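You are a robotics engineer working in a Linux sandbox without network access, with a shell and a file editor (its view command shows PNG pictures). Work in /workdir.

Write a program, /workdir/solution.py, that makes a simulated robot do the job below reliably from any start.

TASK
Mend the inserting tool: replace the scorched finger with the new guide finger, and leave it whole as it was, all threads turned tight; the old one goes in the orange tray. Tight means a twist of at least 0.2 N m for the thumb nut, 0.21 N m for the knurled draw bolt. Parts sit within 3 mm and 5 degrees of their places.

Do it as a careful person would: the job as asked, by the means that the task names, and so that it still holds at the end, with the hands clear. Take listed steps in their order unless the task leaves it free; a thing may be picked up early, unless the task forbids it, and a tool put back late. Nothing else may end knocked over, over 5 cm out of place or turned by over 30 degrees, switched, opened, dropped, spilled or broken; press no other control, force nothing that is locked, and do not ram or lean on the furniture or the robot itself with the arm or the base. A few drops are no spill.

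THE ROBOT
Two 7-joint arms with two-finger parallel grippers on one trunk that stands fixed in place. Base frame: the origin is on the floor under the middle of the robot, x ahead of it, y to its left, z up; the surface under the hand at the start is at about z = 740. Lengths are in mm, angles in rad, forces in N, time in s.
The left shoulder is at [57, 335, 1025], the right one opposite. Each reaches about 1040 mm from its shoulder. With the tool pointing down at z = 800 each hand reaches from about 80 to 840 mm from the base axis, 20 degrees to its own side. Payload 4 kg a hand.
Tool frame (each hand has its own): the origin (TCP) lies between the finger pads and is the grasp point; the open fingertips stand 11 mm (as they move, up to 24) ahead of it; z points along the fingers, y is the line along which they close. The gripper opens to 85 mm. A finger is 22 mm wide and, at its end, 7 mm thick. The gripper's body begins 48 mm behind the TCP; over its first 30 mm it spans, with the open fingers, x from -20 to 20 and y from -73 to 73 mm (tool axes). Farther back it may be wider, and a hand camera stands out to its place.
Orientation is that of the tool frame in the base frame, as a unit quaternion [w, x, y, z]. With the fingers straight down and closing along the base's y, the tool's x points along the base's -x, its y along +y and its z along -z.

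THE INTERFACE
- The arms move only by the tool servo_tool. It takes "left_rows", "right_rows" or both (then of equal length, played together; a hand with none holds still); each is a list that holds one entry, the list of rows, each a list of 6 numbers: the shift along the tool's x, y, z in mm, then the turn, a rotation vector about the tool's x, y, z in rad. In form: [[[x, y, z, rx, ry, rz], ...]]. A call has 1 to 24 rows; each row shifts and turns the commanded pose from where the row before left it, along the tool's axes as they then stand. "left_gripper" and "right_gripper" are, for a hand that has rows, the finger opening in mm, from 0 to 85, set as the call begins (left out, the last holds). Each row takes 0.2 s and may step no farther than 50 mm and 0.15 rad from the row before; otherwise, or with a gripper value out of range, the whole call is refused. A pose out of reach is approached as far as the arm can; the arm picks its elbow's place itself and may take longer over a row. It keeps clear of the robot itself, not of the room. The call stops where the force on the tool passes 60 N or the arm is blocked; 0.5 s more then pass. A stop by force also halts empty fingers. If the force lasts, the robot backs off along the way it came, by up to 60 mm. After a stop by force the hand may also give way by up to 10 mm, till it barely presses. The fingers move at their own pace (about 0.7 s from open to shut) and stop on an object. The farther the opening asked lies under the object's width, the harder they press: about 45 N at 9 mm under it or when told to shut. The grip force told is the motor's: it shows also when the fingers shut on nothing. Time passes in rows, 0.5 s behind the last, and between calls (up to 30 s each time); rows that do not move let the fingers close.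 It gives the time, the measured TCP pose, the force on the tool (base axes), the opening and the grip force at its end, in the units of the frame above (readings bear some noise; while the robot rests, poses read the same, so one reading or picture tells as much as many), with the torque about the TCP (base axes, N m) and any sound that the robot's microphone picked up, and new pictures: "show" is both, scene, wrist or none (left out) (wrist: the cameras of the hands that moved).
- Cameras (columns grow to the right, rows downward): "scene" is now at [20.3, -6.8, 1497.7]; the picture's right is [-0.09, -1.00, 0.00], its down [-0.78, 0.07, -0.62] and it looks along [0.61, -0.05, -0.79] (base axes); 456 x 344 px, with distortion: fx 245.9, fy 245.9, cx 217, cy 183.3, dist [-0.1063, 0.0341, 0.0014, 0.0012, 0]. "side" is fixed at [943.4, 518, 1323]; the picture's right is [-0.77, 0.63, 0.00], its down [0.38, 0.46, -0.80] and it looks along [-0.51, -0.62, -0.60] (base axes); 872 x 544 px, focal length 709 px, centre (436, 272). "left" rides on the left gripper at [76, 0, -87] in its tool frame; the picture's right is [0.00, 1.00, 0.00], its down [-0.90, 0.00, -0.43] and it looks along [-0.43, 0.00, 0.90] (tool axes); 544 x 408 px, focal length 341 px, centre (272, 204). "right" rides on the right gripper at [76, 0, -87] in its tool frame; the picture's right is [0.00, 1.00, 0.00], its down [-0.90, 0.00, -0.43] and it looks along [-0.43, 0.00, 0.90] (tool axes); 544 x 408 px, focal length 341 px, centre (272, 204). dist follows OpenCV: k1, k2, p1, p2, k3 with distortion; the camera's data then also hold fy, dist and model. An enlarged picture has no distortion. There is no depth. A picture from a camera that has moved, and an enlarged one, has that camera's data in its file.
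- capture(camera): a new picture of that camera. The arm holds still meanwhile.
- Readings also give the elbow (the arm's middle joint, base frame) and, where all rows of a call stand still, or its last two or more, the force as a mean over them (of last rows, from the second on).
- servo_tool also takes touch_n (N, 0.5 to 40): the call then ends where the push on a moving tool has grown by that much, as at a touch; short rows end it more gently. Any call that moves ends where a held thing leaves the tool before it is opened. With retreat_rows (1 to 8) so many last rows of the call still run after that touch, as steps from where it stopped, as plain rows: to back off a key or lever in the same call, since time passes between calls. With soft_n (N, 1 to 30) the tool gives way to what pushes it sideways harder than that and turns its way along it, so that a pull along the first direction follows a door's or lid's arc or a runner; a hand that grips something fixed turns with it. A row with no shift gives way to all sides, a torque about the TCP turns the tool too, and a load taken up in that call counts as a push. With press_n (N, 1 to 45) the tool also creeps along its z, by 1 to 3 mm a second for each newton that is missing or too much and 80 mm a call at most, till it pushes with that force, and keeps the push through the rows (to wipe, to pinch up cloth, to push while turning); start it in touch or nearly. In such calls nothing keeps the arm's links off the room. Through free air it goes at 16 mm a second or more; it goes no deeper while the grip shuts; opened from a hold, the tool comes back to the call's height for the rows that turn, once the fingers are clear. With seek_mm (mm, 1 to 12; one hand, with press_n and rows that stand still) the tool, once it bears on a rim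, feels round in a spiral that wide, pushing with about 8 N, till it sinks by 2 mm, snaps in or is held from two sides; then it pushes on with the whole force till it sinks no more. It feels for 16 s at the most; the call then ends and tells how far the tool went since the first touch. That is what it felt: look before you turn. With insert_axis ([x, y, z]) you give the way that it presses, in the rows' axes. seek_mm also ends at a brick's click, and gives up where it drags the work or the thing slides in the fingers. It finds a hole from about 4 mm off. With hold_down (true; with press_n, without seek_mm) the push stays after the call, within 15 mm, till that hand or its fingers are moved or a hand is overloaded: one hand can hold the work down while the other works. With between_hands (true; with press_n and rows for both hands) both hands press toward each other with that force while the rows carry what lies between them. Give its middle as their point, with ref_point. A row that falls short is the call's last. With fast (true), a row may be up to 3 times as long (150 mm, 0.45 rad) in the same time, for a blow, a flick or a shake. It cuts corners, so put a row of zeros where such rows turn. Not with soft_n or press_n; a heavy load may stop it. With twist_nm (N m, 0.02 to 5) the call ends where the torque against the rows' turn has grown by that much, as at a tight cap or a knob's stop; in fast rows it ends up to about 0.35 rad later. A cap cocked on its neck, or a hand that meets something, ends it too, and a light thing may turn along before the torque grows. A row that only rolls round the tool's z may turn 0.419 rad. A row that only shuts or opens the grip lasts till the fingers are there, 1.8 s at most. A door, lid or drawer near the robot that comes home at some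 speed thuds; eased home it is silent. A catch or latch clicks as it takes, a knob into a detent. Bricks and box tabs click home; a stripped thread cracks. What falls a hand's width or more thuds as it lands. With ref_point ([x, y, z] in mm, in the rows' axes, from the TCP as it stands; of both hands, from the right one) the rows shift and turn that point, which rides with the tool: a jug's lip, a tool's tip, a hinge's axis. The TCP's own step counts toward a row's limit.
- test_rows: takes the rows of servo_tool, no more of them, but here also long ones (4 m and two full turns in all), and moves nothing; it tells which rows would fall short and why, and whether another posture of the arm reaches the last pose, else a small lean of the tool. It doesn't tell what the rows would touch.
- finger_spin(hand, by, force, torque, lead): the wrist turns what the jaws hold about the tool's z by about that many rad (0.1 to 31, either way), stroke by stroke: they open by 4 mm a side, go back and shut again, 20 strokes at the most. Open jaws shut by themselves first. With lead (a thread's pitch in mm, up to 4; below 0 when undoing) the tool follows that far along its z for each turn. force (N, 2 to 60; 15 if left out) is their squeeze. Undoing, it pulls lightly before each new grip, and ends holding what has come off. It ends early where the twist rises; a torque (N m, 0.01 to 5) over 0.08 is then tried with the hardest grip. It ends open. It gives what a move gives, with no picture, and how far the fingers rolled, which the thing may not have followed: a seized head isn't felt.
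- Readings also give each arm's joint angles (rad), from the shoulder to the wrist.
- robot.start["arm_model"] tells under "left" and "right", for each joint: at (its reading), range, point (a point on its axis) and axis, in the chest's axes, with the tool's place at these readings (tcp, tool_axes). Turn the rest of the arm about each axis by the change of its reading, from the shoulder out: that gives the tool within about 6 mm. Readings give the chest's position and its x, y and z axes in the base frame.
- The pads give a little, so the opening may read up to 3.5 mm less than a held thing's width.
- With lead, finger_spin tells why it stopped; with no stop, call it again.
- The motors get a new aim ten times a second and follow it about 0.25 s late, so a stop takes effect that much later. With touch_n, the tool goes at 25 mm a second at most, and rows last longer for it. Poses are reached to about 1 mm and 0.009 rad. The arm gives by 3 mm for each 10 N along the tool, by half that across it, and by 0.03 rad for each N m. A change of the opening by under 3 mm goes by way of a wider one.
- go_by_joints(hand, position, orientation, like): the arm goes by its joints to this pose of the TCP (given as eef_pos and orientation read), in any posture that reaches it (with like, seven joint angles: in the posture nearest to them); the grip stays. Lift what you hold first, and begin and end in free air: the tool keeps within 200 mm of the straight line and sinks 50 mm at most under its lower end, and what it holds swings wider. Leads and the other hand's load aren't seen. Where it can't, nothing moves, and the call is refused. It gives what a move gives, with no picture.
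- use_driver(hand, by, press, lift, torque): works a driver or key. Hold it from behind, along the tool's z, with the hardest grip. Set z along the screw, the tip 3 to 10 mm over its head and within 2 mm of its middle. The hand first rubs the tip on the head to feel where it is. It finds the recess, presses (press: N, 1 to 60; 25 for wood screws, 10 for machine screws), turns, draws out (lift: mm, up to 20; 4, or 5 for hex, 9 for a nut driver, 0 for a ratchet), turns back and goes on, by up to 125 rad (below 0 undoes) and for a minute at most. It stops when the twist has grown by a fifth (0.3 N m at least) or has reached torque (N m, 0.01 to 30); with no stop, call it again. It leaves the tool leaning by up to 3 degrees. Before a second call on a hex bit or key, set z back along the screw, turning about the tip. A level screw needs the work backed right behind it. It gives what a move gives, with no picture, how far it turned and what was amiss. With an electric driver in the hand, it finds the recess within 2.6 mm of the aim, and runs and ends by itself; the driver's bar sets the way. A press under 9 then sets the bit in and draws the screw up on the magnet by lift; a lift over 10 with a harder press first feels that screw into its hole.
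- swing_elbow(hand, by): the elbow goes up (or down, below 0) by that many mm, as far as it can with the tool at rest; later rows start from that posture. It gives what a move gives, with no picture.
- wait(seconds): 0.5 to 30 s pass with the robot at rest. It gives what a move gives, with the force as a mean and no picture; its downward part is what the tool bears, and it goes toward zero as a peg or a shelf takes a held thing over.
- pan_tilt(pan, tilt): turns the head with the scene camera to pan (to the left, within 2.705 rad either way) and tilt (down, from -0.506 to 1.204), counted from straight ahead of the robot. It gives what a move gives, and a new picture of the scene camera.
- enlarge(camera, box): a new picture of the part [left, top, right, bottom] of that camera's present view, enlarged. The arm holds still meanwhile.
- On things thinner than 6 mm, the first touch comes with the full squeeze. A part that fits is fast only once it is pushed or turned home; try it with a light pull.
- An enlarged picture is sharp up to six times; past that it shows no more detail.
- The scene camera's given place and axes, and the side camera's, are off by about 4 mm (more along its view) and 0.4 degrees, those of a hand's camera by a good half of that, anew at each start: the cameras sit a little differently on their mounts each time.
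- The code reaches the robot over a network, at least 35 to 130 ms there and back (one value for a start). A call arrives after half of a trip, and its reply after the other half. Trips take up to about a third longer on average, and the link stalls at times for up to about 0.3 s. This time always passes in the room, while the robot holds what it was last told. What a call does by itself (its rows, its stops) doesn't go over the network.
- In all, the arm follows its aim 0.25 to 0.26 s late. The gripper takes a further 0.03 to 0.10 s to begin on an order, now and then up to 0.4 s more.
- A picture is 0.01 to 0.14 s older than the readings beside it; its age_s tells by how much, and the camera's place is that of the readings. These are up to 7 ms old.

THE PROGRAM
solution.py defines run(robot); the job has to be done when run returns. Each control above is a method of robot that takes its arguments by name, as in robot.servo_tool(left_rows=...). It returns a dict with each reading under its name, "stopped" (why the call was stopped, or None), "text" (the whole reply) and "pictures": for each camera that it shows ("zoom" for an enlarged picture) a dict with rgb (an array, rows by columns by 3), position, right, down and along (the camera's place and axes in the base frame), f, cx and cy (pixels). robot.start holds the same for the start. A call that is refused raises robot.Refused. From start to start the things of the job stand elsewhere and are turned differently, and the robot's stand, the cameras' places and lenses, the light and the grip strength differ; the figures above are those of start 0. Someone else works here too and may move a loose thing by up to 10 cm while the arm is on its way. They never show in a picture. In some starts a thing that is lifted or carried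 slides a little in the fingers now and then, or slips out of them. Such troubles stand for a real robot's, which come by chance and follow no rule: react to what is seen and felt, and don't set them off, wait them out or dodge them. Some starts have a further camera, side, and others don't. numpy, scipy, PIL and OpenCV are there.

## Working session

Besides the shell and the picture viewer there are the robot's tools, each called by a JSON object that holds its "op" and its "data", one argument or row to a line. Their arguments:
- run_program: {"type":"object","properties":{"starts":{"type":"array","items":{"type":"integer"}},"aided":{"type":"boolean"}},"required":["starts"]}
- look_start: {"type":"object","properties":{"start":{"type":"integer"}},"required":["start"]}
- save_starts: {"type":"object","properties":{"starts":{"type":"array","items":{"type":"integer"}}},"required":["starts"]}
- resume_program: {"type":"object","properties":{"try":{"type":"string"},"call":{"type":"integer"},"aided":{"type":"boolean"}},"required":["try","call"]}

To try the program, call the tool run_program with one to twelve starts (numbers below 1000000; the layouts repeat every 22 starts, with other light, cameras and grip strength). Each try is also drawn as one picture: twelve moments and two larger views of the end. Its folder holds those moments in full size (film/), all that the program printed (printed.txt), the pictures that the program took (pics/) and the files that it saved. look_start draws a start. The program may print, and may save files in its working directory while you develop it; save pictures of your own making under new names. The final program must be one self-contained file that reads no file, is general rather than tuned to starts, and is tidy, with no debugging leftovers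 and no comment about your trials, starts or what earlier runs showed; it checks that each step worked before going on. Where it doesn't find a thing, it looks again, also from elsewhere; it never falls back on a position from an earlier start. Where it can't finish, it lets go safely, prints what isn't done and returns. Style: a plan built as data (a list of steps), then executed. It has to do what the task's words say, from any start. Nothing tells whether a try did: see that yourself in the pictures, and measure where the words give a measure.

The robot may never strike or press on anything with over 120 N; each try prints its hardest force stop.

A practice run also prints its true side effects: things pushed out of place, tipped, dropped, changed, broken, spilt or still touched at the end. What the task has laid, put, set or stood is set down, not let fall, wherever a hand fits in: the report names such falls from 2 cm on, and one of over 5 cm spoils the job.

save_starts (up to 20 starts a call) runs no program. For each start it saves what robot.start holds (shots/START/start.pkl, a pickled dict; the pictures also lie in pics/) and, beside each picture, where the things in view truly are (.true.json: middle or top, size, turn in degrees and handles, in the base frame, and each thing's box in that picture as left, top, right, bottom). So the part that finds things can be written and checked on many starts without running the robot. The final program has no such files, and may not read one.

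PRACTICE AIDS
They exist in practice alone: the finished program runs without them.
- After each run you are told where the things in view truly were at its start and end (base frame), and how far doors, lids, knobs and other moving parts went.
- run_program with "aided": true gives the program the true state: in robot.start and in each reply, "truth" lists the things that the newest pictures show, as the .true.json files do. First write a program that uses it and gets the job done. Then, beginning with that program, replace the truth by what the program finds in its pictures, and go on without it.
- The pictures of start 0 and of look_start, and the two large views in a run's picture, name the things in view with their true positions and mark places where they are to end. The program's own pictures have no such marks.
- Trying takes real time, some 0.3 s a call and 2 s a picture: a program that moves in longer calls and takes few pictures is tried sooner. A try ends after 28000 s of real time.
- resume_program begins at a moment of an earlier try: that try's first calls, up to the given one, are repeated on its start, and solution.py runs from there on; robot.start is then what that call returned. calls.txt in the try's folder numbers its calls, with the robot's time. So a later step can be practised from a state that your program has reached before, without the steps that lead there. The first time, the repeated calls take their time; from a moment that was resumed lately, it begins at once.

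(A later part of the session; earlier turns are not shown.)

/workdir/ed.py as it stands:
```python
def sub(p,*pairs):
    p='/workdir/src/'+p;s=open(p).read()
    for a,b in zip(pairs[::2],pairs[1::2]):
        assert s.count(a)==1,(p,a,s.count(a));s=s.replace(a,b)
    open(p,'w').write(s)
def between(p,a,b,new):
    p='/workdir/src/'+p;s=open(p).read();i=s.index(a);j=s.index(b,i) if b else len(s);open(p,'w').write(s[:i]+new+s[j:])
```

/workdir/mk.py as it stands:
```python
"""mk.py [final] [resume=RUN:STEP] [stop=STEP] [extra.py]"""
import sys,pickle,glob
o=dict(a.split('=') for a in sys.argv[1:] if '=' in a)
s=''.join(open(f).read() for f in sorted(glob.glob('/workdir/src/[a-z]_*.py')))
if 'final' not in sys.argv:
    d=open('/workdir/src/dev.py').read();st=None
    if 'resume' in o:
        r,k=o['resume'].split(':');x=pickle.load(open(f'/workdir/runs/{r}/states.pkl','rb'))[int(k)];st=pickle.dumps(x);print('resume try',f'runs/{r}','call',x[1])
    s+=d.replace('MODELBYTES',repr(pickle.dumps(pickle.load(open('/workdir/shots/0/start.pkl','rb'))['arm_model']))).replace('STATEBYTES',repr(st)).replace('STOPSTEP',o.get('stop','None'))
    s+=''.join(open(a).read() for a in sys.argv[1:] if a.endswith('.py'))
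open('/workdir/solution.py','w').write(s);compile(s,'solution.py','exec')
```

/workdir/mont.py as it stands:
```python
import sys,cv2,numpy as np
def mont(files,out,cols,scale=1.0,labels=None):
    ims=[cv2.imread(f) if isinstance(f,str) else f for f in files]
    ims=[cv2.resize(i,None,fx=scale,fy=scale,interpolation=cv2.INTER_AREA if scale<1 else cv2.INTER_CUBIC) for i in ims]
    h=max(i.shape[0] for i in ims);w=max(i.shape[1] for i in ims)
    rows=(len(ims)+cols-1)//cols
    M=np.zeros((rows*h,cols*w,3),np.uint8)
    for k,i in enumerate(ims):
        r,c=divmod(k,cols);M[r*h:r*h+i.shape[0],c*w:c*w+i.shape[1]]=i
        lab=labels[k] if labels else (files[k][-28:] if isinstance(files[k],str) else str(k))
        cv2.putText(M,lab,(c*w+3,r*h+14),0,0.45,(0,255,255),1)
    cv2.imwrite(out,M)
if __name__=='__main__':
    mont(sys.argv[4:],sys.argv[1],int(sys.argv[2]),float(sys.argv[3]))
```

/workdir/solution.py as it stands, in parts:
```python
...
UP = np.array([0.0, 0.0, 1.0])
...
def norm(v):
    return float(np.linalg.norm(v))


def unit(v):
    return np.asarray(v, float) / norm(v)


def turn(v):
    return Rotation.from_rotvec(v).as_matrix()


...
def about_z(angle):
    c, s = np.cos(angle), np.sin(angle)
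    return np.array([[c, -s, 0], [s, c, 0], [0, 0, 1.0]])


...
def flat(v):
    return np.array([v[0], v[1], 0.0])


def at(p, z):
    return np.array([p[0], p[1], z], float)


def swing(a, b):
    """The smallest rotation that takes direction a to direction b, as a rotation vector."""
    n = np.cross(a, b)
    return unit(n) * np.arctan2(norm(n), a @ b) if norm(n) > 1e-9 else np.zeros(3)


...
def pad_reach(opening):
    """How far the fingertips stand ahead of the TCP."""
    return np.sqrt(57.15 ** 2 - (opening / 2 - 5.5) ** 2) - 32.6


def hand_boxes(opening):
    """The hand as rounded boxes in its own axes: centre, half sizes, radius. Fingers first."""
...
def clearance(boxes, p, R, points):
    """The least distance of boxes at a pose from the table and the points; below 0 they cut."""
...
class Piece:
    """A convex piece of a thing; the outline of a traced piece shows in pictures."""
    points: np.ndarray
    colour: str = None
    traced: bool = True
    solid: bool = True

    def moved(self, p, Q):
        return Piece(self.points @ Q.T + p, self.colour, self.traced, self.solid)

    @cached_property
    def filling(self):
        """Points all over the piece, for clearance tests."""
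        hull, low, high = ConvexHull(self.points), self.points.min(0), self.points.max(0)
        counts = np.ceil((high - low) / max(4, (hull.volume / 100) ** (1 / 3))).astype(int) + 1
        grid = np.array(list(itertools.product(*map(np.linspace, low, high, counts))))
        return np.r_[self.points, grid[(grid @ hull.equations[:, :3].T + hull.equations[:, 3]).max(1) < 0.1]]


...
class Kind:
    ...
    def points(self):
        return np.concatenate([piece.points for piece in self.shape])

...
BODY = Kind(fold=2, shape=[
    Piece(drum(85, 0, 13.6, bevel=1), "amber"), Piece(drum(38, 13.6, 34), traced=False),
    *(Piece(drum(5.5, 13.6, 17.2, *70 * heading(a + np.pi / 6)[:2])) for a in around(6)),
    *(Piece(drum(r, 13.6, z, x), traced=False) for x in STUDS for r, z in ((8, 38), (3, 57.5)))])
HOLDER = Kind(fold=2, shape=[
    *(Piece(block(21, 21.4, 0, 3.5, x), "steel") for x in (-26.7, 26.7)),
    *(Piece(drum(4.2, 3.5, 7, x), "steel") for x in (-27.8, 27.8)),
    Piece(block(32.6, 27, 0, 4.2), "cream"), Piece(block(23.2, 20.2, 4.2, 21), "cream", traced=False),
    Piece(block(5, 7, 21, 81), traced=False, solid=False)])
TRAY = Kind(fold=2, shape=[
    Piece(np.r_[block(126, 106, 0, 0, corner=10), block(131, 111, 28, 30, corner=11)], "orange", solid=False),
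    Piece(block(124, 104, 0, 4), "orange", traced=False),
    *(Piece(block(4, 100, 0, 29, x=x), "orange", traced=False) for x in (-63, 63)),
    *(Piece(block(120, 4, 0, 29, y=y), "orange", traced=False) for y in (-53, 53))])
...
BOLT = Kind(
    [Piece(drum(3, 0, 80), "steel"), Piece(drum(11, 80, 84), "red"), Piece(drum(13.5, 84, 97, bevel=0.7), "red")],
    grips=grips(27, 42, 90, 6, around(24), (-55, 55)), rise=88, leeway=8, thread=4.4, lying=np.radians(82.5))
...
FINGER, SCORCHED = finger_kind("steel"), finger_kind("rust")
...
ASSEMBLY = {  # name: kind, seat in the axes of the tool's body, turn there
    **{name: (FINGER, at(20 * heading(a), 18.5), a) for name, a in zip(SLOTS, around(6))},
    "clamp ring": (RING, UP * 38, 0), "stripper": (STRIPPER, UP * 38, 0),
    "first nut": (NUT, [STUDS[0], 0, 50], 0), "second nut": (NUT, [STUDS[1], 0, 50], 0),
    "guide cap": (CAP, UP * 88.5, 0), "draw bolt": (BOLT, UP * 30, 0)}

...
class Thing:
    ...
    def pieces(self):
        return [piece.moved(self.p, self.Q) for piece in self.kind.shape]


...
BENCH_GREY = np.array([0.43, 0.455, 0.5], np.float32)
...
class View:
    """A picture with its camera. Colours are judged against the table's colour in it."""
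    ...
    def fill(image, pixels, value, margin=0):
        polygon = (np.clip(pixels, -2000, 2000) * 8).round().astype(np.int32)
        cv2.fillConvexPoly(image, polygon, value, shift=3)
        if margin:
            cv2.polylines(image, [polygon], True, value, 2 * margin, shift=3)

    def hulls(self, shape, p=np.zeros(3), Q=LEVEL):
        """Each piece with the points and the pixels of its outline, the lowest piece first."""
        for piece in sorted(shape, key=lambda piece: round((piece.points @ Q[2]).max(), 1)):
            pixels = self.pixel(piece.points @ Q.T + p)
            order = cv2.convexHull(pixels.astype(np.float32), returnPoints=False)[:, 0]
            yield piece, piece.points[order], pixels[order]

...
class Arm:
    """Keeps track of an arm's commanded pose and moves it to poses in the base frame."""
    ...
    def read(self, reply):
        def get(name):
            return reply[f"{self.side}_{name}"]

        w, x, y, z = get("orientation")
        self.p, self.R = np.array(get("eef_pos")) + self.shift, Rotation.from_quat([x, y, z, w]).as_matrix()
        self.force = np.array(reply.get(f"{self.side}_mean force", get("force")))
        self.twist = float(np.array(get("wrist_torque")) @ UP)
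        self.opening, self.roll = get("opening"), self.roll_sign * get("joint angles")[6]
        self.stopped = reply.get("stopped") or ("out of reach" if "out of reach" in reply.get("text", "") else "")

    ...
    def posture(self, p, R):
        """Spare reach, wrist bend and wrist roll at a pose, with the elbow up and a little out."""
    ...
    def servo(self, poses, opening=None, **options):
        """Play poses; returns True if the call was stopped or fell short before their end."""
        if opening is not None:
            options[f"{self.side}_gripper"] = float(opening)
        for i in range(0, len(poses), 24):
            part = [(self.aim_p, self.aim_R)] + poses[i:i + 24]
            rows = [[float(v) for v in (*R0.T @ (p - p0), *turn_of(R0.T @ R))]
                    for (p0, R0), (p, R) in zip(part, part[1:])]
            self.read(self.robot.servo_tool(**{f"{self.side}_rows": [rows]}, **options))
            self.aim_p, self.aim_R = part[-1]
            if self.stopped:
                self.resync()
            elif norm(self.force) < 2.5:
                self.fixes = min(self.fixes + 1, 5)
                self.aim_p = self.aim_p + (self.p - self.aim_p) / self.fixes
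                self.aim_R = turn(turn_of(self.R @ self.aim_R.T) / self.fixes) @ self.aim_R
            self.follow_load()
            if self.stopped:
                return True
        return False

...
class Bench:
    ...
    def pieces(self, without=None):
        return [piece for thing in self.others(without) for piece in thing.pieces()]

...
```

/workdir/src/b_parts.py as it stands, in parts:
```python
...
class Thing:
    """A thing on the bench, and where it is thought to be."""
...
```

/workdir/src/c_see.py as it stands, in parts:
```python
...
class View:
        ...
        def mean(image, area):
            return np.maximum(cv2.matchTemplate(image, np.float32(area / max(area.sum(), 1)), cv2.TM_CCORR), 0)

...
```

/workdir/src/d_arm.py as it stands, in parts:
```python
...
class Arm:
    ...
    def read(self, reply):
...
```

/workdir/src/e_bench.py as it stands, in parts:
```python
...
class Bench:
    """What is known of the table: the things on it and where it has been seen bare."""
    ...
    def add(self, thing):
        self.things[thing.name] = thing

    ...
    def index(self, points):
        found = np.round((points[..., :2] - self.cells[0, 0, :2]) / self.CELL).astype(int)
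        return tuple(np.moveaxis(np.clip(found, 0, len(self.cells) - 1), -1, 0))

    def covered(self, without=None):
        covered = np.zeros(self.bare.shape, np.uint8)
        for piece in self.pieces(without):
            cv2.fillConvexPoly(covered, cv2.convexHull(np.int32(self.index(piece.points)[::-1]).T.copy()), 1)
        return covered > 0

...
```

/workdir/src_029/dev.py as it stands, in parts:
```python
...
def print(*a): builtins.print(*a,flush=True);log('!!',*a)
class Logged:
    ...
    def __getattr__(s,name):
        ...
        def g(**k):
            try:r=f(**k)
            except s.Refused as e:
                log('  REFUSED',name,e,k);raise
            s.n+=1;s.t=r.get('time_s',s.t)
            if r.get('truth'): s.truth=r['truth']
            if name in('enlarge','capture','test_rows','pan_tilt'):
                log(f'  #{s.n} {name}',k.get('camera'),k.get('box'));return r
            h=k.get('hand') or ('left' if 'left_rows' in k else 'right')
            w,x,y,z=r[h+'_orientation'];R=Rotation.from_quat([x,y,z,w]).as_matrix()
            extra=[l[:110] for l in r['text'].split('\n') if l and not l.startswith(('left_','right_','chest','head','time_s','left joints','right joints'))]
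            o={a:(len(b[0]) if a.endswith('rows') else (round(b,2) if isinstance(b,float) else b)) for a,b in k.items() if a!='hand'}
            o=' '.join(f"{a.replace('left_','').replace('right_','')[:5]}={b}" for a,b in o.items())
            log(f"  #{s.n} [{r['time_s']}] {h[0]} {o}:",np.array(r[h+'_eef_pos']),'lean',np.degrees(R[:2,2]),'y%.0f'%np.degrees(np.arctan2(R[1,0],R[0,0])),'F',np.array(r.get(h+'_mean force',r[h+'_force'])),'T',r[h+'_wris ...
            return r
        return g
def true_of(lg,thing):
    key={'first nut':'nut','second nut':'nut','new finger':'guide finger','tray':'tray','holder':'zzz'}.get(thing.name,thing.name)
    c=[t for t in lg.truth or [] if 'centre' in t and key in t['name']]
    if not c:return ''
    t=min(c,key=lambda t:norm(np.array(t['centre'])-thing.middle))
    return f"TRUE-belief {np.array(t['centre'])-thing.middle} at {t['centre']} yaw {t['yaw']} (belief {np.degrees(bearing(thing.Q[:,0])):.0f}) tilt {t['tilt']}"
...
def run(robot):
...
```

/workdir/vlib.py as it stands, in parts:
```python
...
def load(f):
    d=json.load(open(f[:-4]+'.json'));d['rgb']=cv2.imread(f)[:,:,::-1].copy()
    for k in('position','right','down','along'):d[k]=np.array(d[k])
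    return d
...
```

```bash
cd /workdir; python3 - <<'E'
from ed import *
sub('dev.py','''def true_of(lg,thing):
''','''def true_of(lg,thing):
    if thing is None:return ''
''')
E
cat > mock.py <<'E'
"""crude kinematic mock: python3 mock.py LAYOUT [event=NAME:NTH:how] ; runs solution.py (dev build) in mockout/"""
import sys,os,pickle,json,glob,numpy as np,cv2,importlib.util
L=int(sys.argv[1]);opt=dict(a.split('=') for a in sys.argv[2:]);out=f'/workdir/mockout/{L}'+opt.get('tag','');os.makedirs(out,exist_ok=True);os.chdir(out)
for f in glob.glob('*.png'):os.remove(f)
sp=importlib.util.spec_from_file_location('sol','/workdir/solution.py');S=importlib.util.module_from_spec(sp);sys.modules['sol']=S;sp.loader.exec_module(S)
from sol import *
from builtins import print
st=pickle.load(open(f'/workdir/shots/{L}/start.pkl','rb'));st.pop('truth',None)
TT=[t for f in glob.glob(f'/workdir/shots/{L}/pics/*.true.json') for t in json.load(open(f))['things'] if 'centre' in t]
def T(n):return next((t for t in TT if n in t['name']),None)
r=T('clamp ring') or T('guide cap');C=at(r['centre'],740);Q0=about_z(np.radians(r['yaw']));t=T('tray')
COL=dict(red=(.7,.1,.12),amber=(.72,.5,.15),brass=(.75,.58,.2),bronze=(.6,.35,.12),orange=(.75,.33,.12),cream=(.7,.66,.5),rust=(.35,.16,.1),black=(.2,.2,.2),steel=(.75,.72,.72))
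class O:
    def __init__(s,name,kind,p,Q,seat=None):s.name,s.kind,s.p,s.Q,s.seat,s.left=name,kind,np.array(p,float),Q,seat,0 if kind.thread else None;s.lifts=0
obj=[O('body',BODY,C,Q0),O('holder',HOLDER,C+Q0@[210,60,0],Q0),O('tray',TRAY,at(t['centre'],740),about_z(np.radians(t['yaw'])))];tray=obj[2]
for n,(k,p,a) in ASSEMBLY.items():obj.append(O(n,SCORCHED if n=='finger 4' else k,C+Q0@p,Q0@about_z(a),(C+Q0@p,Q0@about_z(a))))
obj.append(O('new finger',FINGER,obj[1].p+4*UP,Q0,obj[7].seat))
def support(o,p,Q):
    """z of origin at which o rests"""
    low=(o.kind.points@Q[2]).min();mid=p+Q@o.kind.middle
    if Q[2,2]>0.98:
        if o.seat is not None:
            d=norm(flat(p-o.seat[0]))
            if d<1.5:return o.seat[0][2]+o.kind.thread
            if d<12:return o.seat[0][2]+max(o.kind.thread+2,15*(not o.kind.thread)+70*(o.kind is BOLT))
        if o.kind in(FINGER,SCORCHED) and norm(flat(p-obj[1].p))<2:return 744
    q=tray.Q.T@(mid-tray.p)
    return 740-low+(4 if abs(q[0])<63 and abs(q[1])<53 else 13.6 if norm(flat(mid-C))<85 else 0)
def settle(o):
    if o.left is not None and o.left<o.kind.thread*6.28:return
    if o.kind in(FINGER,SCORCHED) and o.Q[2,2]<0.9:o.Q=turn(swing(o.Q[:,2],unit(flat(o.Q[:,2]))))@o.Q
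    o.p=at(o.p,support(o,o.p,o.Q))
    if o.seat is not None and norm(flat(o.p-o.seat[0]))<1.5:o.p=at(o.seat[0],o.p[2])
class A:pass
class Robot:
    class Refused(Exception):pass
    def __init__(s):
        s.start=st;s.t=0;s.a={};s.n=0;s.rng=np.random.default_rng(1);s.scene=st['pictures']['scene']
        for h in('left','right'):
            a=A();m=Arm(s,h);a.m,a.p,a.R,a.op,a.o,a.T,a.roll=m,m.p,m.R,85.,None,0,m.roll;s.a[h]=a
    def reply(s,stopped=None):
        r=dict(time_s=round(s.t,1),stopped=stopped,text=stopped or '')
        for h,a in s.a.items():
            x,y,z,w=Rotation.from_matrix(a.R).as_quat()
            r.update({f'{h}_eef_pos':a.p.tolist(),f'{h}_orientation':[w,x,y,z],f'{h}_force':[0.,0.,0.],f'{h}_wrist_torque':[0,0,a.T],f'{h}_opening':a.op,f'{h}_grasp_force':0,f'{h}_joint angles':[0]*6+[a.roll*a.m.roll_sign],f'{h}_elbow':[0,0,0]})
        return r
    def grip(s,a,op):
        if a.o and op>a.op:o=a.o;a.o=None;a.T=0;settle(o)
        if op<a.op and not a.o:
            for o in obj[3:]:
                q=(np.concatenate([x.filling for x in o.kind.shape if x.solid])@o.Q.T+o.p-a.p)@a.R
                q=q[(abs(q[:,0])<11)&(q[:,2]<pad_reach(30))&(q[:,2]>-14)&(abs(q[:,1])<a.op/2+.5)]
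                if len(q) and np.ptp(q[:,1])>max(op,2):
                    a.op=round(np.ptp(q[:,1]),1);a.o=o;a.rel=(a.R.T@(o.p-a.p)-[0,(q[:,1].max()+q[:,1].min())/2,0],a.R.T@o.Q);a.from_=o.p.copy();o.lifts+=1;return
        if not a.o:a.op=op
    def event(s,a):
        o=a.o
        for e in opt.get('event','').split(','):
            if e and o:
                n,k,d,tilt=e.split(':')
                if n in o.name and getattr(o,'carries',0)+1==int(k) and norm(o.p-a.from_)>float(d) and not getattr(o,'done'+k,0):
                    setattr(o,'done'+k,1);a.o=None;a.op=0;mid=o.p+o.Q@o.kind.middle
                    if norm(flat(o.p-a.from_))>2:
                        o.Q=about_z(0.7)@turn([0,np.radians(float(tilt)),0])@about_z(np.pi/2);o.p=mid-o.Q@o.kind.middle
                    settle(o);print('MOCK slip',o.name,o.p);return True
    def servo_tool(s,touch_n=None,twist_nm=None,press_n=None,**k):
        h='left' if 'left_rows' in k else 'right';a=s.a[h];rows=k[h+'_rows'][0];assert 1<=len(rows)<=24;s.t+=.6
        if h+'_gripper' in k:
            o=a.o;s.grip(a,k[h+'_gripper'])
            if o and not a.o and norm(o.p-a.from_)>20:o.carries=getattr(o,'carries',0)+1
        for row in rows:
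            d,w=np.array(row[:3]),np.array(row[3:]);s.t+=.2
            if norm(d)>50 or norm(w)>(.419 if norm(w[:2])<1e-3 else .15):raise s.Refused(f'row {row}')
            n=int(max(norm(d)/.5 if touch_n else 1,abs(w[2])/.05 if twist_nm else 1,1));p0,R0=a.p,a.R
            for i in range(1,n+1):
                p,R=p0+R0@d*i/n,R0@turn(w*i/n);spare,bend,roll=a.m.posture(p,R);roll+=2*np.pi*round((a.roll-roll)/2/np.pi)
                if spare<0 or abs(roll)>3.6 or bend>2.1:print('MOCK limit',h,p,spare,bend,roll);return s.reply('out of reach')
                o=a.o
                if o:
                    op,oQ=p+R@a.rel[0],R@a.rel[1]
                    if o.left is not None and norm(flat(op-o.seat[0]))<3 and op[2]<o.seat[0][2]+o.kind.thread+.6:
                        o.left=min(o.left-w[2]/n,o.kind.thread*6.28+.3);a.T=min(.45,max(0,-o.left*.6))
                    if o.left is not None and o.left<o.kind.thread*6.28:
                        o.p=o.seat[0]+UP*max(o.left,0)/6.28;a.rel=(R.T@(o.p-p),a.rel[1])
                        if touch_n and p[2]>a.p[2]:return s.reply('touch')
                        if twist_nm and a.T>twist_nm:a.p,a.R,a.roll=p,R,roll;return s.reply('twist')
                    else:
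                        if touch_n and p[2]<a.p[2]-1e-6 and op[2]<support(o,op,oQ)-.3:return s.reply('touch')
                        o.p,o.Q=op,oQ
                a.p,a.R,a.roll=p,R,roll
                if s.event(a):return s.reply('a held thing left the tool')
            if not touch_n:
                pts=np.concatenate([x.filling@o.Q.T+o.p for o in obj if o is not a.o and norm(o.p-a.p)<330 for x in o.kind.shape if x.solid]+[np.zeros((1,3))])
                g=clearance(hand_boxes(a.op),a.p,a.R,pts)
                if g<-1.5:print(f'MOCK hand cuts by {g:.1f} at',a.p.round(),f't={s.t:.0f}')
        return s.reply()
    def pan_tilt(s,**k):return s.capture('scene')
    def capture(s,camera):
        if camera=='side':raise s.Refused('no')
        if camera=='scene':pic={k:v for k,v in s.scene.items() if k!='dist'}
        else:
            a=s.a[camera];pic=dict(rgb=np.zeros((408,544,3)),position=a.p+a.R@[76,0,-87],right=a.R[:,1],down=a.R@[-.902,0,-.431],along=a.R@[-.431,0,.902],f=341,cx=272,cy=204)
        v=View(pic,BENCH_GREY);K=2;im=np.zeros((v.size[1]*K,v.size[0]*K,3),np.float32);ys,xs=np.mgrid[:im.shape[0],:im.shape[1]]
        ray=np.dstack([((xs+.5)/K-.5-v.centre[0])/v.f[0],((ys+.5)/K-.5-v.centre[1])/v.f[1],np.ones(xs.shape)])@v.axes.T;g=(v.origin+ray*((740-v.origin[2])/np.minimum(ray[...,2:],-1e-3))-C)@Q0
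        im[:]=(.2,.35,.2);im[(g[...,1]>-190)&(g[...,1]<450)&(g[...,0]<400)]=BENCH_GREY;im[(g[...,1]>150)&(g[...,1]<350)&(abs(g[...,0])<170)]=(.8,.75,.7);im[(g[...,0]<-430)&(g[...,1]>-190)]=(.3,.3,.1)
        for i,(pc,_,px) in enumerate(v.hulls([x for o in obj for x in o.pieces() if x.solid or x.traced])):
            c=np.array(COL.get(pc.colour,(.5,.45,.4) if pc.solid else (.3,.3,.3)))*(1-.13*(i%3))
            if not pc.solid and not pc.colour and np.ptp(pc.points[:,0])>40:c=BENCH_GREY
            v.fill(im,(px+.5)*K-.5,tuple(map(float,c)))
        pic['rgb']=np.uint8(np.clip(cv2.resize(im,tuple(v.size),interpolation=cv2.INTER_AREA),0,1)*255);s.n+=1
        if 'pics' in opt:cv2.imwrite(f'{s.n:03d}.png',pic['rgb'][...,::-1])
        return dict(s.reply(),pictures={camera:pic})
S.run(Robot())
bad=[(o.name,(o.p-o.seat[0]).round(),o.left) for o in obj[3:] if o.kind is not SCORCHED and(norm(o.p-o.seat[0])>1 or(o.left or -1)>-.35)]
print('layout',L,'OK' if not bad and norm(obj[7].p-tray.p)<65 else bad)
E
python3 mk.py; time python3 mock.py 0 pics=1 2>&1 | tail -12
```

```text
FAILED step 0 find_tool [] call 4: AttributeError 'O' object has no attribute 'pieces'
layout 0 [('new finger', array([  77., -220.,  -14.]), None)]
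real	0m0.729s
user	0m0.673s
sys	0m0.140s
```

```bash
cd /workdir; sed -i 's/^class O:/class O:\n    pieces=Thing.pieces/' mock.py; time python3 mock.py 0 pics=1 2>&1 | tail -12; tail -5 mockout/0/log.txt | cut -c1-200
```

```text
MOCK hand cuts by -5.5 at [605. 100. 853.] t=138
the fingers did not close on the guide cap; trying again
MOCK hand cuts by -5.5 at [605. 100. 853.] t=144
the fingers did not close on the guide cap; trying again
MOCK hand cuts by -5.5 at [605. 100. 853.] t=150
the fingers did not close on the guide cap; trying again
MOCK hand cuts by -5.5 at [605. 100. 853.] t=155
the fingers did not close on the guide cap; trying again
MOCK hand cuts by -5.5 at [605. 100. 853.] t=161
the fingers did not close on the guide cap; trying again
FAILED step 4 set_aside ['guide cap'] call 93: Trouble the guide cap could not be moved
layout 0 [('finger 0', array([ 9., 16., -5.]), None), ('draw bolt', array([ -1., 152., -27.]), np.float64(27.932000000000006)), ('new finger', array([  77., -220.,  -14.]), None)]
  File "/workdir/solution.py", line 1163, in persist
    raise Trouble(f"the {thing.name} could not be moved")
sol.Trouble: the guide cap could not be moved

!! FAILED step 4 set_aside ['guide cap'] call 93: Trouble the guide cap could not be moved
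real	0m6.745s
user	0m6.619s
sys	0m0.280s
```

```bash
cd /workdir; python3 - <<'E'
s=open('mock.py').read()
a=s.index("            for o in obj[3:]:\n                q=(np");b=s.index("        if not a.o:a.op=op")
s=s[:a]+'''            c=[]
            for o in obj[3:]:
                q=(np.concatenate([np.r_[x.filling,(x.points+x.points.mean(0)*[0,0,1])/[1,1,2]] for x in o.kind.shape if x.solid])@o.Q.T+o.p-a.p)@a.R
                q=q[(abs(q[:,0])<11)&(q[:,2]<pad_reach(30))&(q[:,2]>-14)&(abs(q[:,1])<a.op/2+.5)]
                if len(q) and np.ptp(q[:,1])>max(op,2):c.append((np.ptp(q[:,1]),(q[:,1].max()+q[:,1].min())/2,o))
            if c:
                w,m,o=max(c,key=lambda c:c[0]);a.op=round(w,1);a.o=o;a.rel=(a.R.T@(o.p-a.p)-[0,m,0],a.R.T@o.Q);a.from_=o.p.copy();return
'''+s[b:]
open('mock.py','w').write(s)
E
time python3 mock.py 0 pics=1 2>&1 | tail -12; tail -5 mockout/0/log.txt | cut -c1-200
```

```text
FAILED step 10 set_aside ['clamp ring'] call 190: Trouble neither hand can move the clamp ring there
layout 0 [('stripper', array([ 79., 141., -38.]), None), ('first nut', array([ 99., 179., -50.]), np.float64(37.98)), ('second nut', array([-121.,  -17.,  -50.]), np.float64(37.98)), ('guide cap', array([-101.,  141.,  -88.]), None), ('draw bolt', array([ -1., 152., -27.]), np.float64(27.932000000000006)), ('new finger', array([  77., -220.,  -14.]), None)]
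  File "/workdir/solution.py", line 982, in choose
    raise Trouble(f"neither hand can move the {thing.name} there")
sol.Trouble: neither hand can move the clamp ring there

!! FAILED step 10 set_aside ['clamp ring'] call 190: Trouble neither hand can move the clamp ring there
real	0m8.259s
user	0m8.045s
sys	0m0.368s
```

```bash
cd /workdir; cat > bm.py <<'E'
import sys,pickle
from mont import mont
for _f in('a_geom','b_parts','c_see','d_arm','e_bench'):exec(open(f'/workdir/src/{_f}.py').read())
ims=[];labs=[]
for r in sys.argv[1:]:
    r,_,k=r.partition(':');S=pickle.load(open((r if '/' in r else f'runs/{r}')+'/states.pkl','rb'));d=S[int(k) if k else max(S)][2];c,bare,things=d['bench'];b=Bench(c);b.bare=np.unpackbits(bare)[:121*121].reshape(121,121)>0
    for n,k,p,Q,seat,place in things:b.add(Thing(n,globals()[k],p,Q,seat,place))
    im=np.zeros((121,121,3),np.uint8);im[b.bare]=(160,160,160);im[b.covered()]=(0,140,255)
    sh=np.array([60,330*(1 if d['arm']==0 else -1),0]);D=np.linalg.norm((b.cells-sh)[...,:2],axis=2);im[abs(D-720)<5]=(0,0,255);im[abs(D-380)<5]=(0,255,0)
    ims.append(cv2.resize(im[::-1,::-1],None,fx=3,fy=3,interpolation=0));labs.append(r[-14:])
mont(ims,'v/a.png',4,1,labs)
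E
python3 bm.py 029_start0:12 029_start13:12 029_start21 030_start26 030_start42 030_start29 030_start23 030_start24 030_start27 030_start41 mockout/0
```

```text
(no output)
```

View /workdir/v/a.png

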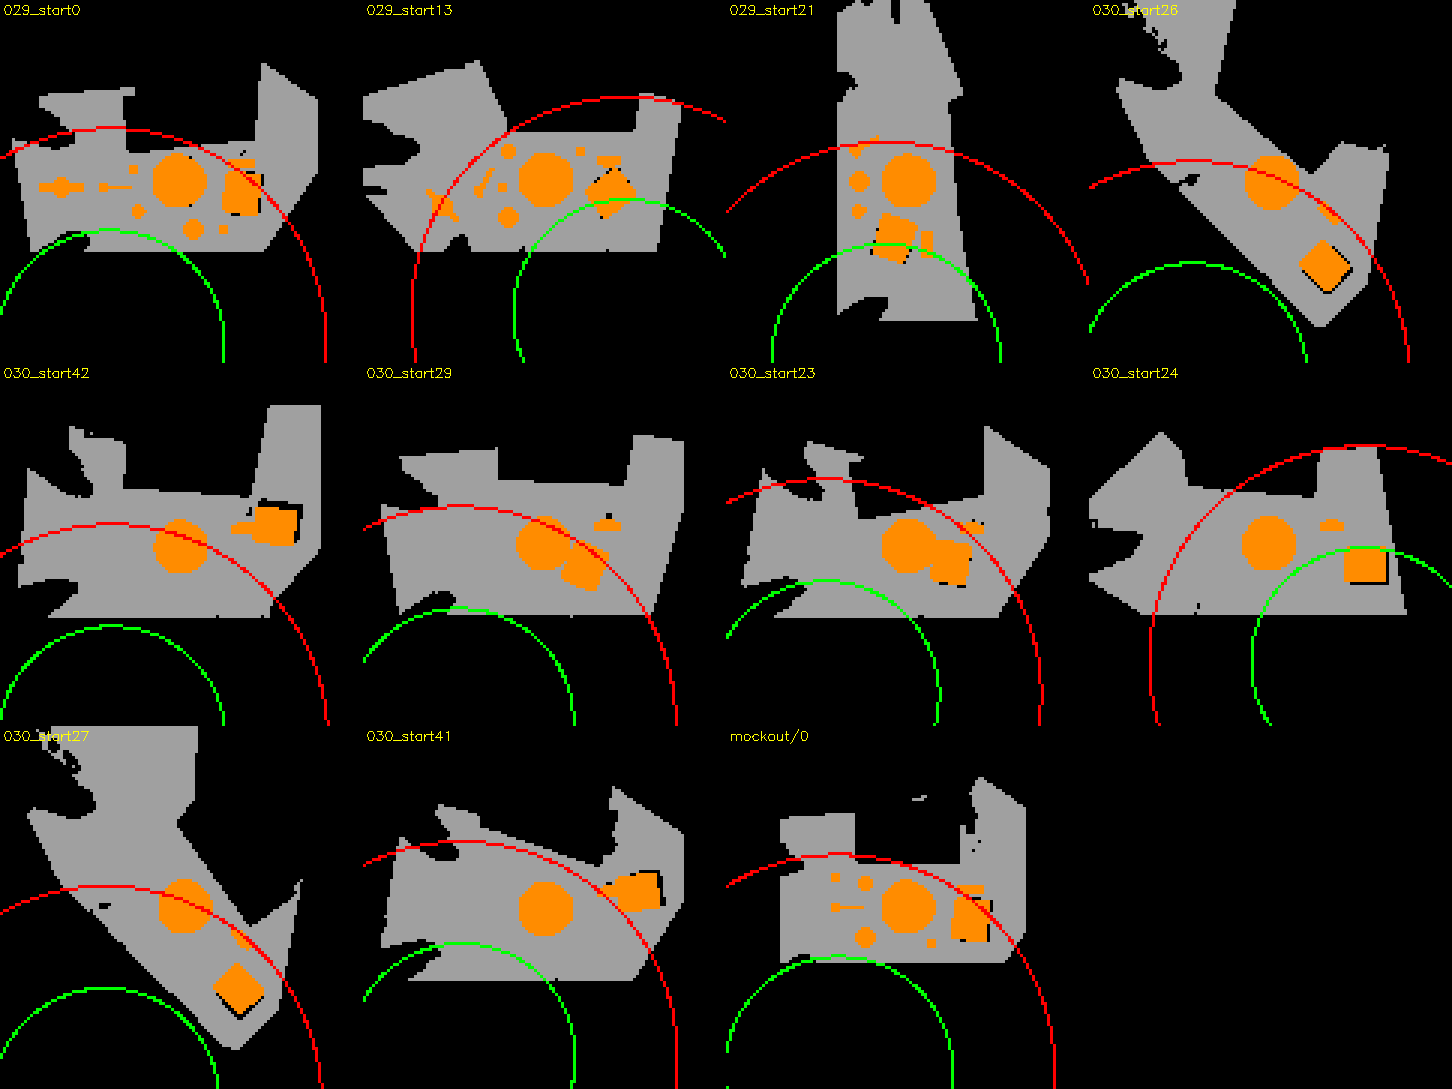

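```bash
cd /workdir && ls && wc -l src/* && cat src/a_geom.py src/b_parts.py
```

```text
bm.py
e1.py
e10.py
e11.py
e12.py
e13.py
e14.py
e15.py
e16.py
e2.py
e3.py
e4.py
e5.py
e6.py
e7.py
e8.py
e9.py
ed.py
explib.py
g1.py
g2.py
g3.py
g4.py
g5.py
g6.py
h1.py
h2.py
h3.py
last.sh
mk.py
mk.sh
mock.py
mockout
mont.py
pics
runs
shots
sl.sh
solution.py
src
src_029
src_old
start0
summ.py
summ2.py
v
vlib.py
  106 src/a_geom.py
  196 src/b_parts.py
  239 src/c_see.py
  162 src/d_arm.py
   90 src/dev.py
   67 src/e_bench.py
  611 src/f_job.py
   32 src/g_plan.py
 1503 total
"""Mends the inserting tool: takes it apart, swaps the scorched finger and builds it up again.

Lengths are in mm and angles in rad. A pose is a position p with a rotation matrix: R for a
hand, Q for a thing. The plan is the list of steps at the end of the file.
"""
import itertools
from dataclasses import dataclass, replace
from functools import cached_property

import cv2
import numpy as np
from scipy import ndimage
from scipy.spatial import ConvexHull
from scipy.spatial.transform import Rotation

TABLE = 740.0
UP = np.array([0.0, 0.0, 1.0])
LEVEL = np.eye(3)


class Trouble(Exception):
    """A step did not do what it was meant to."""


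class Slipped(Trouble):
    """The hand has lost the part, or has not got hold of it."""


# ---------------------------------------------------------------- geometry

def norm(v):
    return float(np.linalg.norm(v))


def unit(v):
    return np.asarray(v, float) / norm(v)


def turn(v):
    return Rotation.from_rotvec(v).as_matrix()


def turn_of(R):
    return Rotation.from_matrix(R).as_rotvec()


def about_z(angle):
    c, s = np.cos(angle), np.sin(angle)
    return np.array([[c, -s, 0], [s, c, 0], [0, 0, 1.0]])


def heading(angle):
    return about_z(angle)[:, 0]


def bearing(v):
    return float(np.arctan2(v[1], v[0]))


def around(count, span=2 * np.pi):
    return np.arange(count) * span / count


def flat(v):
    return np.array([v[0], v[1], 0.0])


def at(p, z):
    return np.array([p[0], p[1], z], float)


def swing(a, b):
    """The smallest rotation that takes direction a to direction b, as a rotation vector."""
    n = np.cross(a, b)
    return unit(n) * np.arctan2(norm(n), a @ b) if norm(n) > 1e-9 else np.zeros(3)


def hand_axes(yaw, tilt=0.0):
    """Fingers down with the camera side towards yaw; a positive tilt leans the wrist that way."""
    return about_z(yaw) @ np.diag([1.0, -1.0, -1.0]) @ turn([0.0, -tilt, 0.0])


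def pad_reach(opening):
    """How far the fingertips stand ahead of the TCP."""
    return np.sqrt(57.15 ** 2 - (opening / 2 - 5.5) ** 2) - 32.6


def hand_boxes(opening):
    """The hand as rounded boxes in its own axes: centre, half sizes, radius. Fingers first."""
    tip, y = pad_reach(opening), opening / 2
    finger = np.array([[0, y + 3.5, tip - 19, 11, 3.5, 19, 0], [0, y + 8, tip - 28, 7, 3, 9, 4],
                       [0, y + 15, tip - 51, 8, 0, 0, 14], [0, y / 2 + 34, -58, 8, 0, 4, 16]])
    body = [[0, 0, -72, 8, 28, 12, 14], [0, 0, -215, 0, 0, 105, 52], [-45, 0, -100, 0, 0, 0, 26],
            [85, 0, -95, 0, 0, 0, 27], [62, 0, -145, 0, 20, 0, 33]]
    return np.r_[finger, finger * [1, -1, 1, 1, 1, 1, 1], body]


def clearance(boxes, p, R, points):
    """The least distance of boxes at a pose from the table and the points; below 0 they cut."""
    lowest = p[2] + boxes[:, :3] @ R[2] - boxes[:, 3:6] @ np.abs(R[2]) - boxes[:, 6]
    local = (points[points[:, 2] > lowest.min() - 20] - p) @ R
    beyond = np.abs(local[:, None] - boxes[:, :3]) - boxes[:, 3:6]
    gaps = np.linalg.norm(np.maximum(beyond, 0), axis=2) + np.minimum(beyond.max(2), 0) - boxes[:, 6]
    return min(lowest.min() - TABLE, gaps.min(initial=20))


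# ---------------------------------------------------------------- the things of the job

COLOURS = {  # hue (degrees), saturation and value, each from and to
    "red": (-40, 12, 0.4, 1.1, 0.15, 2), "amber": (22, 55, 0.33, 1.1, 0.25, 2),
    "brass": (5, 60, 0.33, 1.1, 0.22, 2), "bronze": (3, 40, 0.3, 1.1, 0.1, 2),
    "orange": (6, 29, 0.5, 1.1, 0.25, 2), "cream": (18, 75, 0.1, 0.48, 0.33, 2),
    "rust": (-12, 24, 0.4, 1.1, 0.06, 0.55), "black": (-99, 299, -1, 0.5, -1, 0.52),
    "steel": (-99, 299, -1, 0.3, 0.12, 2)}


@dataclass(eq=False)
class Piece:
    """A convex piece of a thing; the outline of a traced piece shows in pictures."""
    points: np.ndarray
    colour: str = None
    traced: bool = True
    solid: bool = True

    def moved(self, p, Q):
        return Piece(self.points @ Q.T + p, self.colour, self.traced, self.solid)

    @cached_property
    def filling(self):
        """Points all over the piece, for clearance tests."""
        hull, low, high = ConvexHull(self.points), self.points.min(0), self.points.max(0)
        counts = np.ceil((high - low) / max(4, (hull.volume / 100) ** (1 / 3))).astype(int) + 1
        grid = np.array(list(itertools.product(*map(np.linspace, low, high, counts))))
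        return np.r_[self.points, grid[(grid @ hull.equations[:, :3].T + hull.equations[:, 3]).max(1) < 0.1]]


def disc(r, z, x=0.0, y=0.0):
    return np.array([r * heading(a) + [x, y, z] for a in around(48 if r > 20 else 20)])


def drum(r, z0, z1, x=0.0, y=0.0, bevel=0.0):
    return np.r_[disc(r, z0, x, y), disc(r, z1 - bevel, x, y), disc(r - bevel, z1, x, y)]


def block(dx, dy, z0, z1, x=0.0, y=0.0, corner=0.0):
    rim = [(np.array([dx / 2 - corner, dy / 2 - corner, 0]) + corner * heading(a)) * [sx, sy, 0]
           for sx in (-1, 1) for sy in (-1, 1) for a in np.linspace(0, np.pi / 2, 5 if corner else 1)]
    return np.array([v + [x, y, z] for v in rim for z in (z0, z1)])


def hole(r, z, x=0.0):
    return Piece(disc(r, z, x), solid=False)


@dataclass(eq=False)
class Grip:
    """The hand's pose in the axes of the part that it holds."""
    offset: np.ndarray
    axes: np.ndarray
    yaw: float
    width: float
    opening: float
    cost: float = 0.0

    def hand(self, p, Q):
        return p + Q @ self.offset, Q @ self.axes

    def part(self, p, R):
        Q = R @ self.axes.T
        return p - Q @ self.offset, Q


def grips(width, opening, height, past, yaws, tilts, x=0.0, cost=0.0):
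    """Grips whose fingertips reach so far past a point of the part; tilts are in degrees."""
    found = []
    for yaw, tilt in itertools.product(yaws, np.radians(tilts)):
        axes = hand_axes(yaw, tilt)
        offset = np.array([x, 0, height]) - axes[:, 2] * (pad_reach(width) - past)
        found.append(Grip(offset, axes, yaw, width, opening, cost + 2 * abs(tilt)))
    return found


def lying_down(tilt, count):
    return [about_z(a) @ turn([0, tilt, 0]) for a in around(count)]


@dataclass(eq=False)
class Kind:
    """What is known of a sort of thing. Its origin is the middle of its underside."""
    shape: list
    fold: int = 0           # how many times it looks alike in a full turn; 0 if it is round
    grips: list = ()
    rise: float = 0.0       # the lift that frees it from its seat
    leeway: float = 0.0     # stopping no higher than this over its seat, it has gone in
    thread: float = 0.0     # how much higher it stands when it is unscrewed
    lying: float = None     # the tilt at which it lies on its side, if it is not to be stood up

    @cached_property
    def points(self):
        return np.concatenate([piece.points for piece in self.shape])

    @cached_property
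    def middle(self):
        return (self.points.min(0) + self.points.max(0)) / 2

    @cached_property
    def boxes(self):
        spans = [(piece.points.min(0), piece.points.max(0)) for piece in self.shape if piece.solid]
        return np.array([[*(low + high) / 2, *(high - low) / 2, 0] for low, high in spans])

    @cached_property
    def attitudes(self):
        """The ways in which it is left standing or lying on the table."""
        if self.lying:
            return lying_down(self.lying, 24)
        return [about_z(a) for a in around(12 if self.fold else 1, np.pi)]

    def resting(self, spot, Q):
        """The position at which the thing, turned by Q, rests with its middle over the spot."""
        return at(spot - Q @ self.middle, spot[2] - (self.points @ Q[2]).min())


STUDS = (-62.0, 62.0)
BODY = Kind(fold=2, shape=[
    Piece(drum(85, 0, 13.6, bevel=1), "amber"), Piece(drum(38, 13.6, 34), traced=False),
    *(Piece(drum(5.5, 13.6, 17.2, *70 * heading(a + np.pi / 6)[:2])) for a in around(6)),
    *(Piece(drum(r, 13.6, z, x), traced=False) for x in STUDS for r, z in ((8, 38), (3, 57.5)))])
HOLDER = Kind(fold=2, shape=[
    *(Piece(block(21, 21.4, 0, 3.5, x), "steel") for x in (-26.7, 26.7)),
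    *(Piece(drum(4.2, 3.5, 7, x), "steel") for x in (-27.8, 27.8)),
    Piece(block(32.6, 27, 0, 4.2), "cream"), Piece(block(23.2, 20.2, 4.2, 21), "cream", traced=False),
    Piece(block(5, 7, 21, 81), traced=False, solid=False)])
TRAY = Kind(fold=2, shape=[
    Piece(np.r_[block(126, 106, 0, 0, corner=10), block(131, 111, 28, 30, corner=11)], "orange", solid=False),
    Piece(block(124, 104, 0, 4), "orange", traced=False),
    *(Piece(block(4, 100, 0, 29, x=x), "orange", traced=False) for x in (-63, 63)),
    *(Piece(block(120, 4, 0, 29, y=y), "orange", traced=False) for y in (-53, 53))])
SLIGHT = (0, -5, 5, -11, 11)
BOLT = Kind(
    [Piece(drum(3, 0, 80), "steel"), Piece(drum(11, 80, 84), "red"), Piece(drum(13.5, 84, 97, bevel=0.7), "red")],
    grips=grips(27, 42, 90, 6, around(24), (-55, 55)), rise=88, leeway=8, thread=4.4, lying=np.radians(82.5))
CAP = Kind(
    [Piece(drum(27.9, 0, 21.5, bevel=2.2), "cream"), hole(8.2, 21.5)],
    grips=grips(56, 72, 11, 7, around(24), SLIGHT), rise=34, leeway=3.5)
STRIPPER = Kind(
    [Piece(drum(16.6, 0, 10), "bronze"), Piece(drum(7.8, 10, 71), "bronze"), hole(4.4, 71)],
    grips=grips(16, 26, 65.5, 6, around(24), SLIGHT), rise=68, leeway=8)
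NUT = Kind(
    [Piece(drum(7, 0, 4), "brass", traced=False), Piece(drum(12.2, 4, 17), "brass"), hole(2.9, 17)],
    grips=grips(25, 33, 11, 5, around(24), (0,)), rise=14, leeway=5, thread=6)
RING = Kind(
    [Piece(block(144, 18.4, 0, 12, corner=9.2), "black"), Piece(drum(29.5, 0, 12), "black"),
     hole(23.3, 12), *(hole(3.5, 12, x) for x in STUDS)],
    fold=2, grips=grips(59, 74, 6, 3, (0, np.pi), (0, -5, 5)), rise=68, leeway=4.5)


def finger_kind(colour):
    """A guide finger, held across its thickness (its x axis) or, by one edge, across its breadth."""
    blade = np.r_[block(5, 7, 0, 70), block(2, 5, 77.5, 77.5)]
    holds = grips(5, 14, 62, 10, (-np.pi / 2, np.pi / 2), (0, -6, 6, -12, 12))
    for x in (-7, 7):
        holds += grips(7, 17, 62, 10, (0, np.pi), (0, -8, 8, -16, 16), x, cost=0.5)
    return Kind([Piece(block(11, 7, 16, 20), colour), Piece(blade, colour)], fold=2, grips=holds, rise=70, leeway=7)


FINGER, SCORCHED = finger_kind("steel"), finger_kind("rust")
SLOTS = [f"finger {k}" for k in range(6)]
ASSEMBLY = {  # name: kind, seat in the axes of the tool's body, turn there
    **{name: (FINGER, at(20 * heading(a), 18.5), a) for name, a in zip(SLOTS, around(6))},
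    "clamp ring": (RING, UP * 38, 0), "stripper": (STRIPPER, UP * 38, 0),
    "first nut": (NUT, [STUDS[0], 0, 50], 0), "second nut": (NUT, [STUDS[1], 0, 50], 0),
    "guide cap": (CAP, UP * 88.5, 0), "draw bolt": (BOLT, UP * 30, 0)}


@dataclass(eq=False)
class Thing:
    """A thing on the bench, and where it is thought to be."""
    name: str
    kind: Kind
    p: np.ndarray
    Q: np.ndarray
    seat: tuple = None
    place: str = "table"    # or "tool", "holder", "tray", "hand"

    @property
    def middle(self):
        return self.p + self.Q @ self.kind.middle

    def pieces(self):
        return [piece.moved(self.p, self.Q) for piece in self.kind.shape]


def tool_with(names):
    """The tool's body with the named parts on it, as one thing to look for."""
    parts = [piece.moved(np.array(p), about_z(a))
             for kind, p, a in map(ASSEMBLY.get, names) for piece in kind.shape]
    for piece in parts:
        piece.traced &= piece.points[:, 2].max() > 60 and piece.colour not in ("steel", "bronze")
        piece.colour = piece.colour if piece.colour in ("red", "cream", "black") else None
    return Kind(BODY.shape + parts, fold=2)
```

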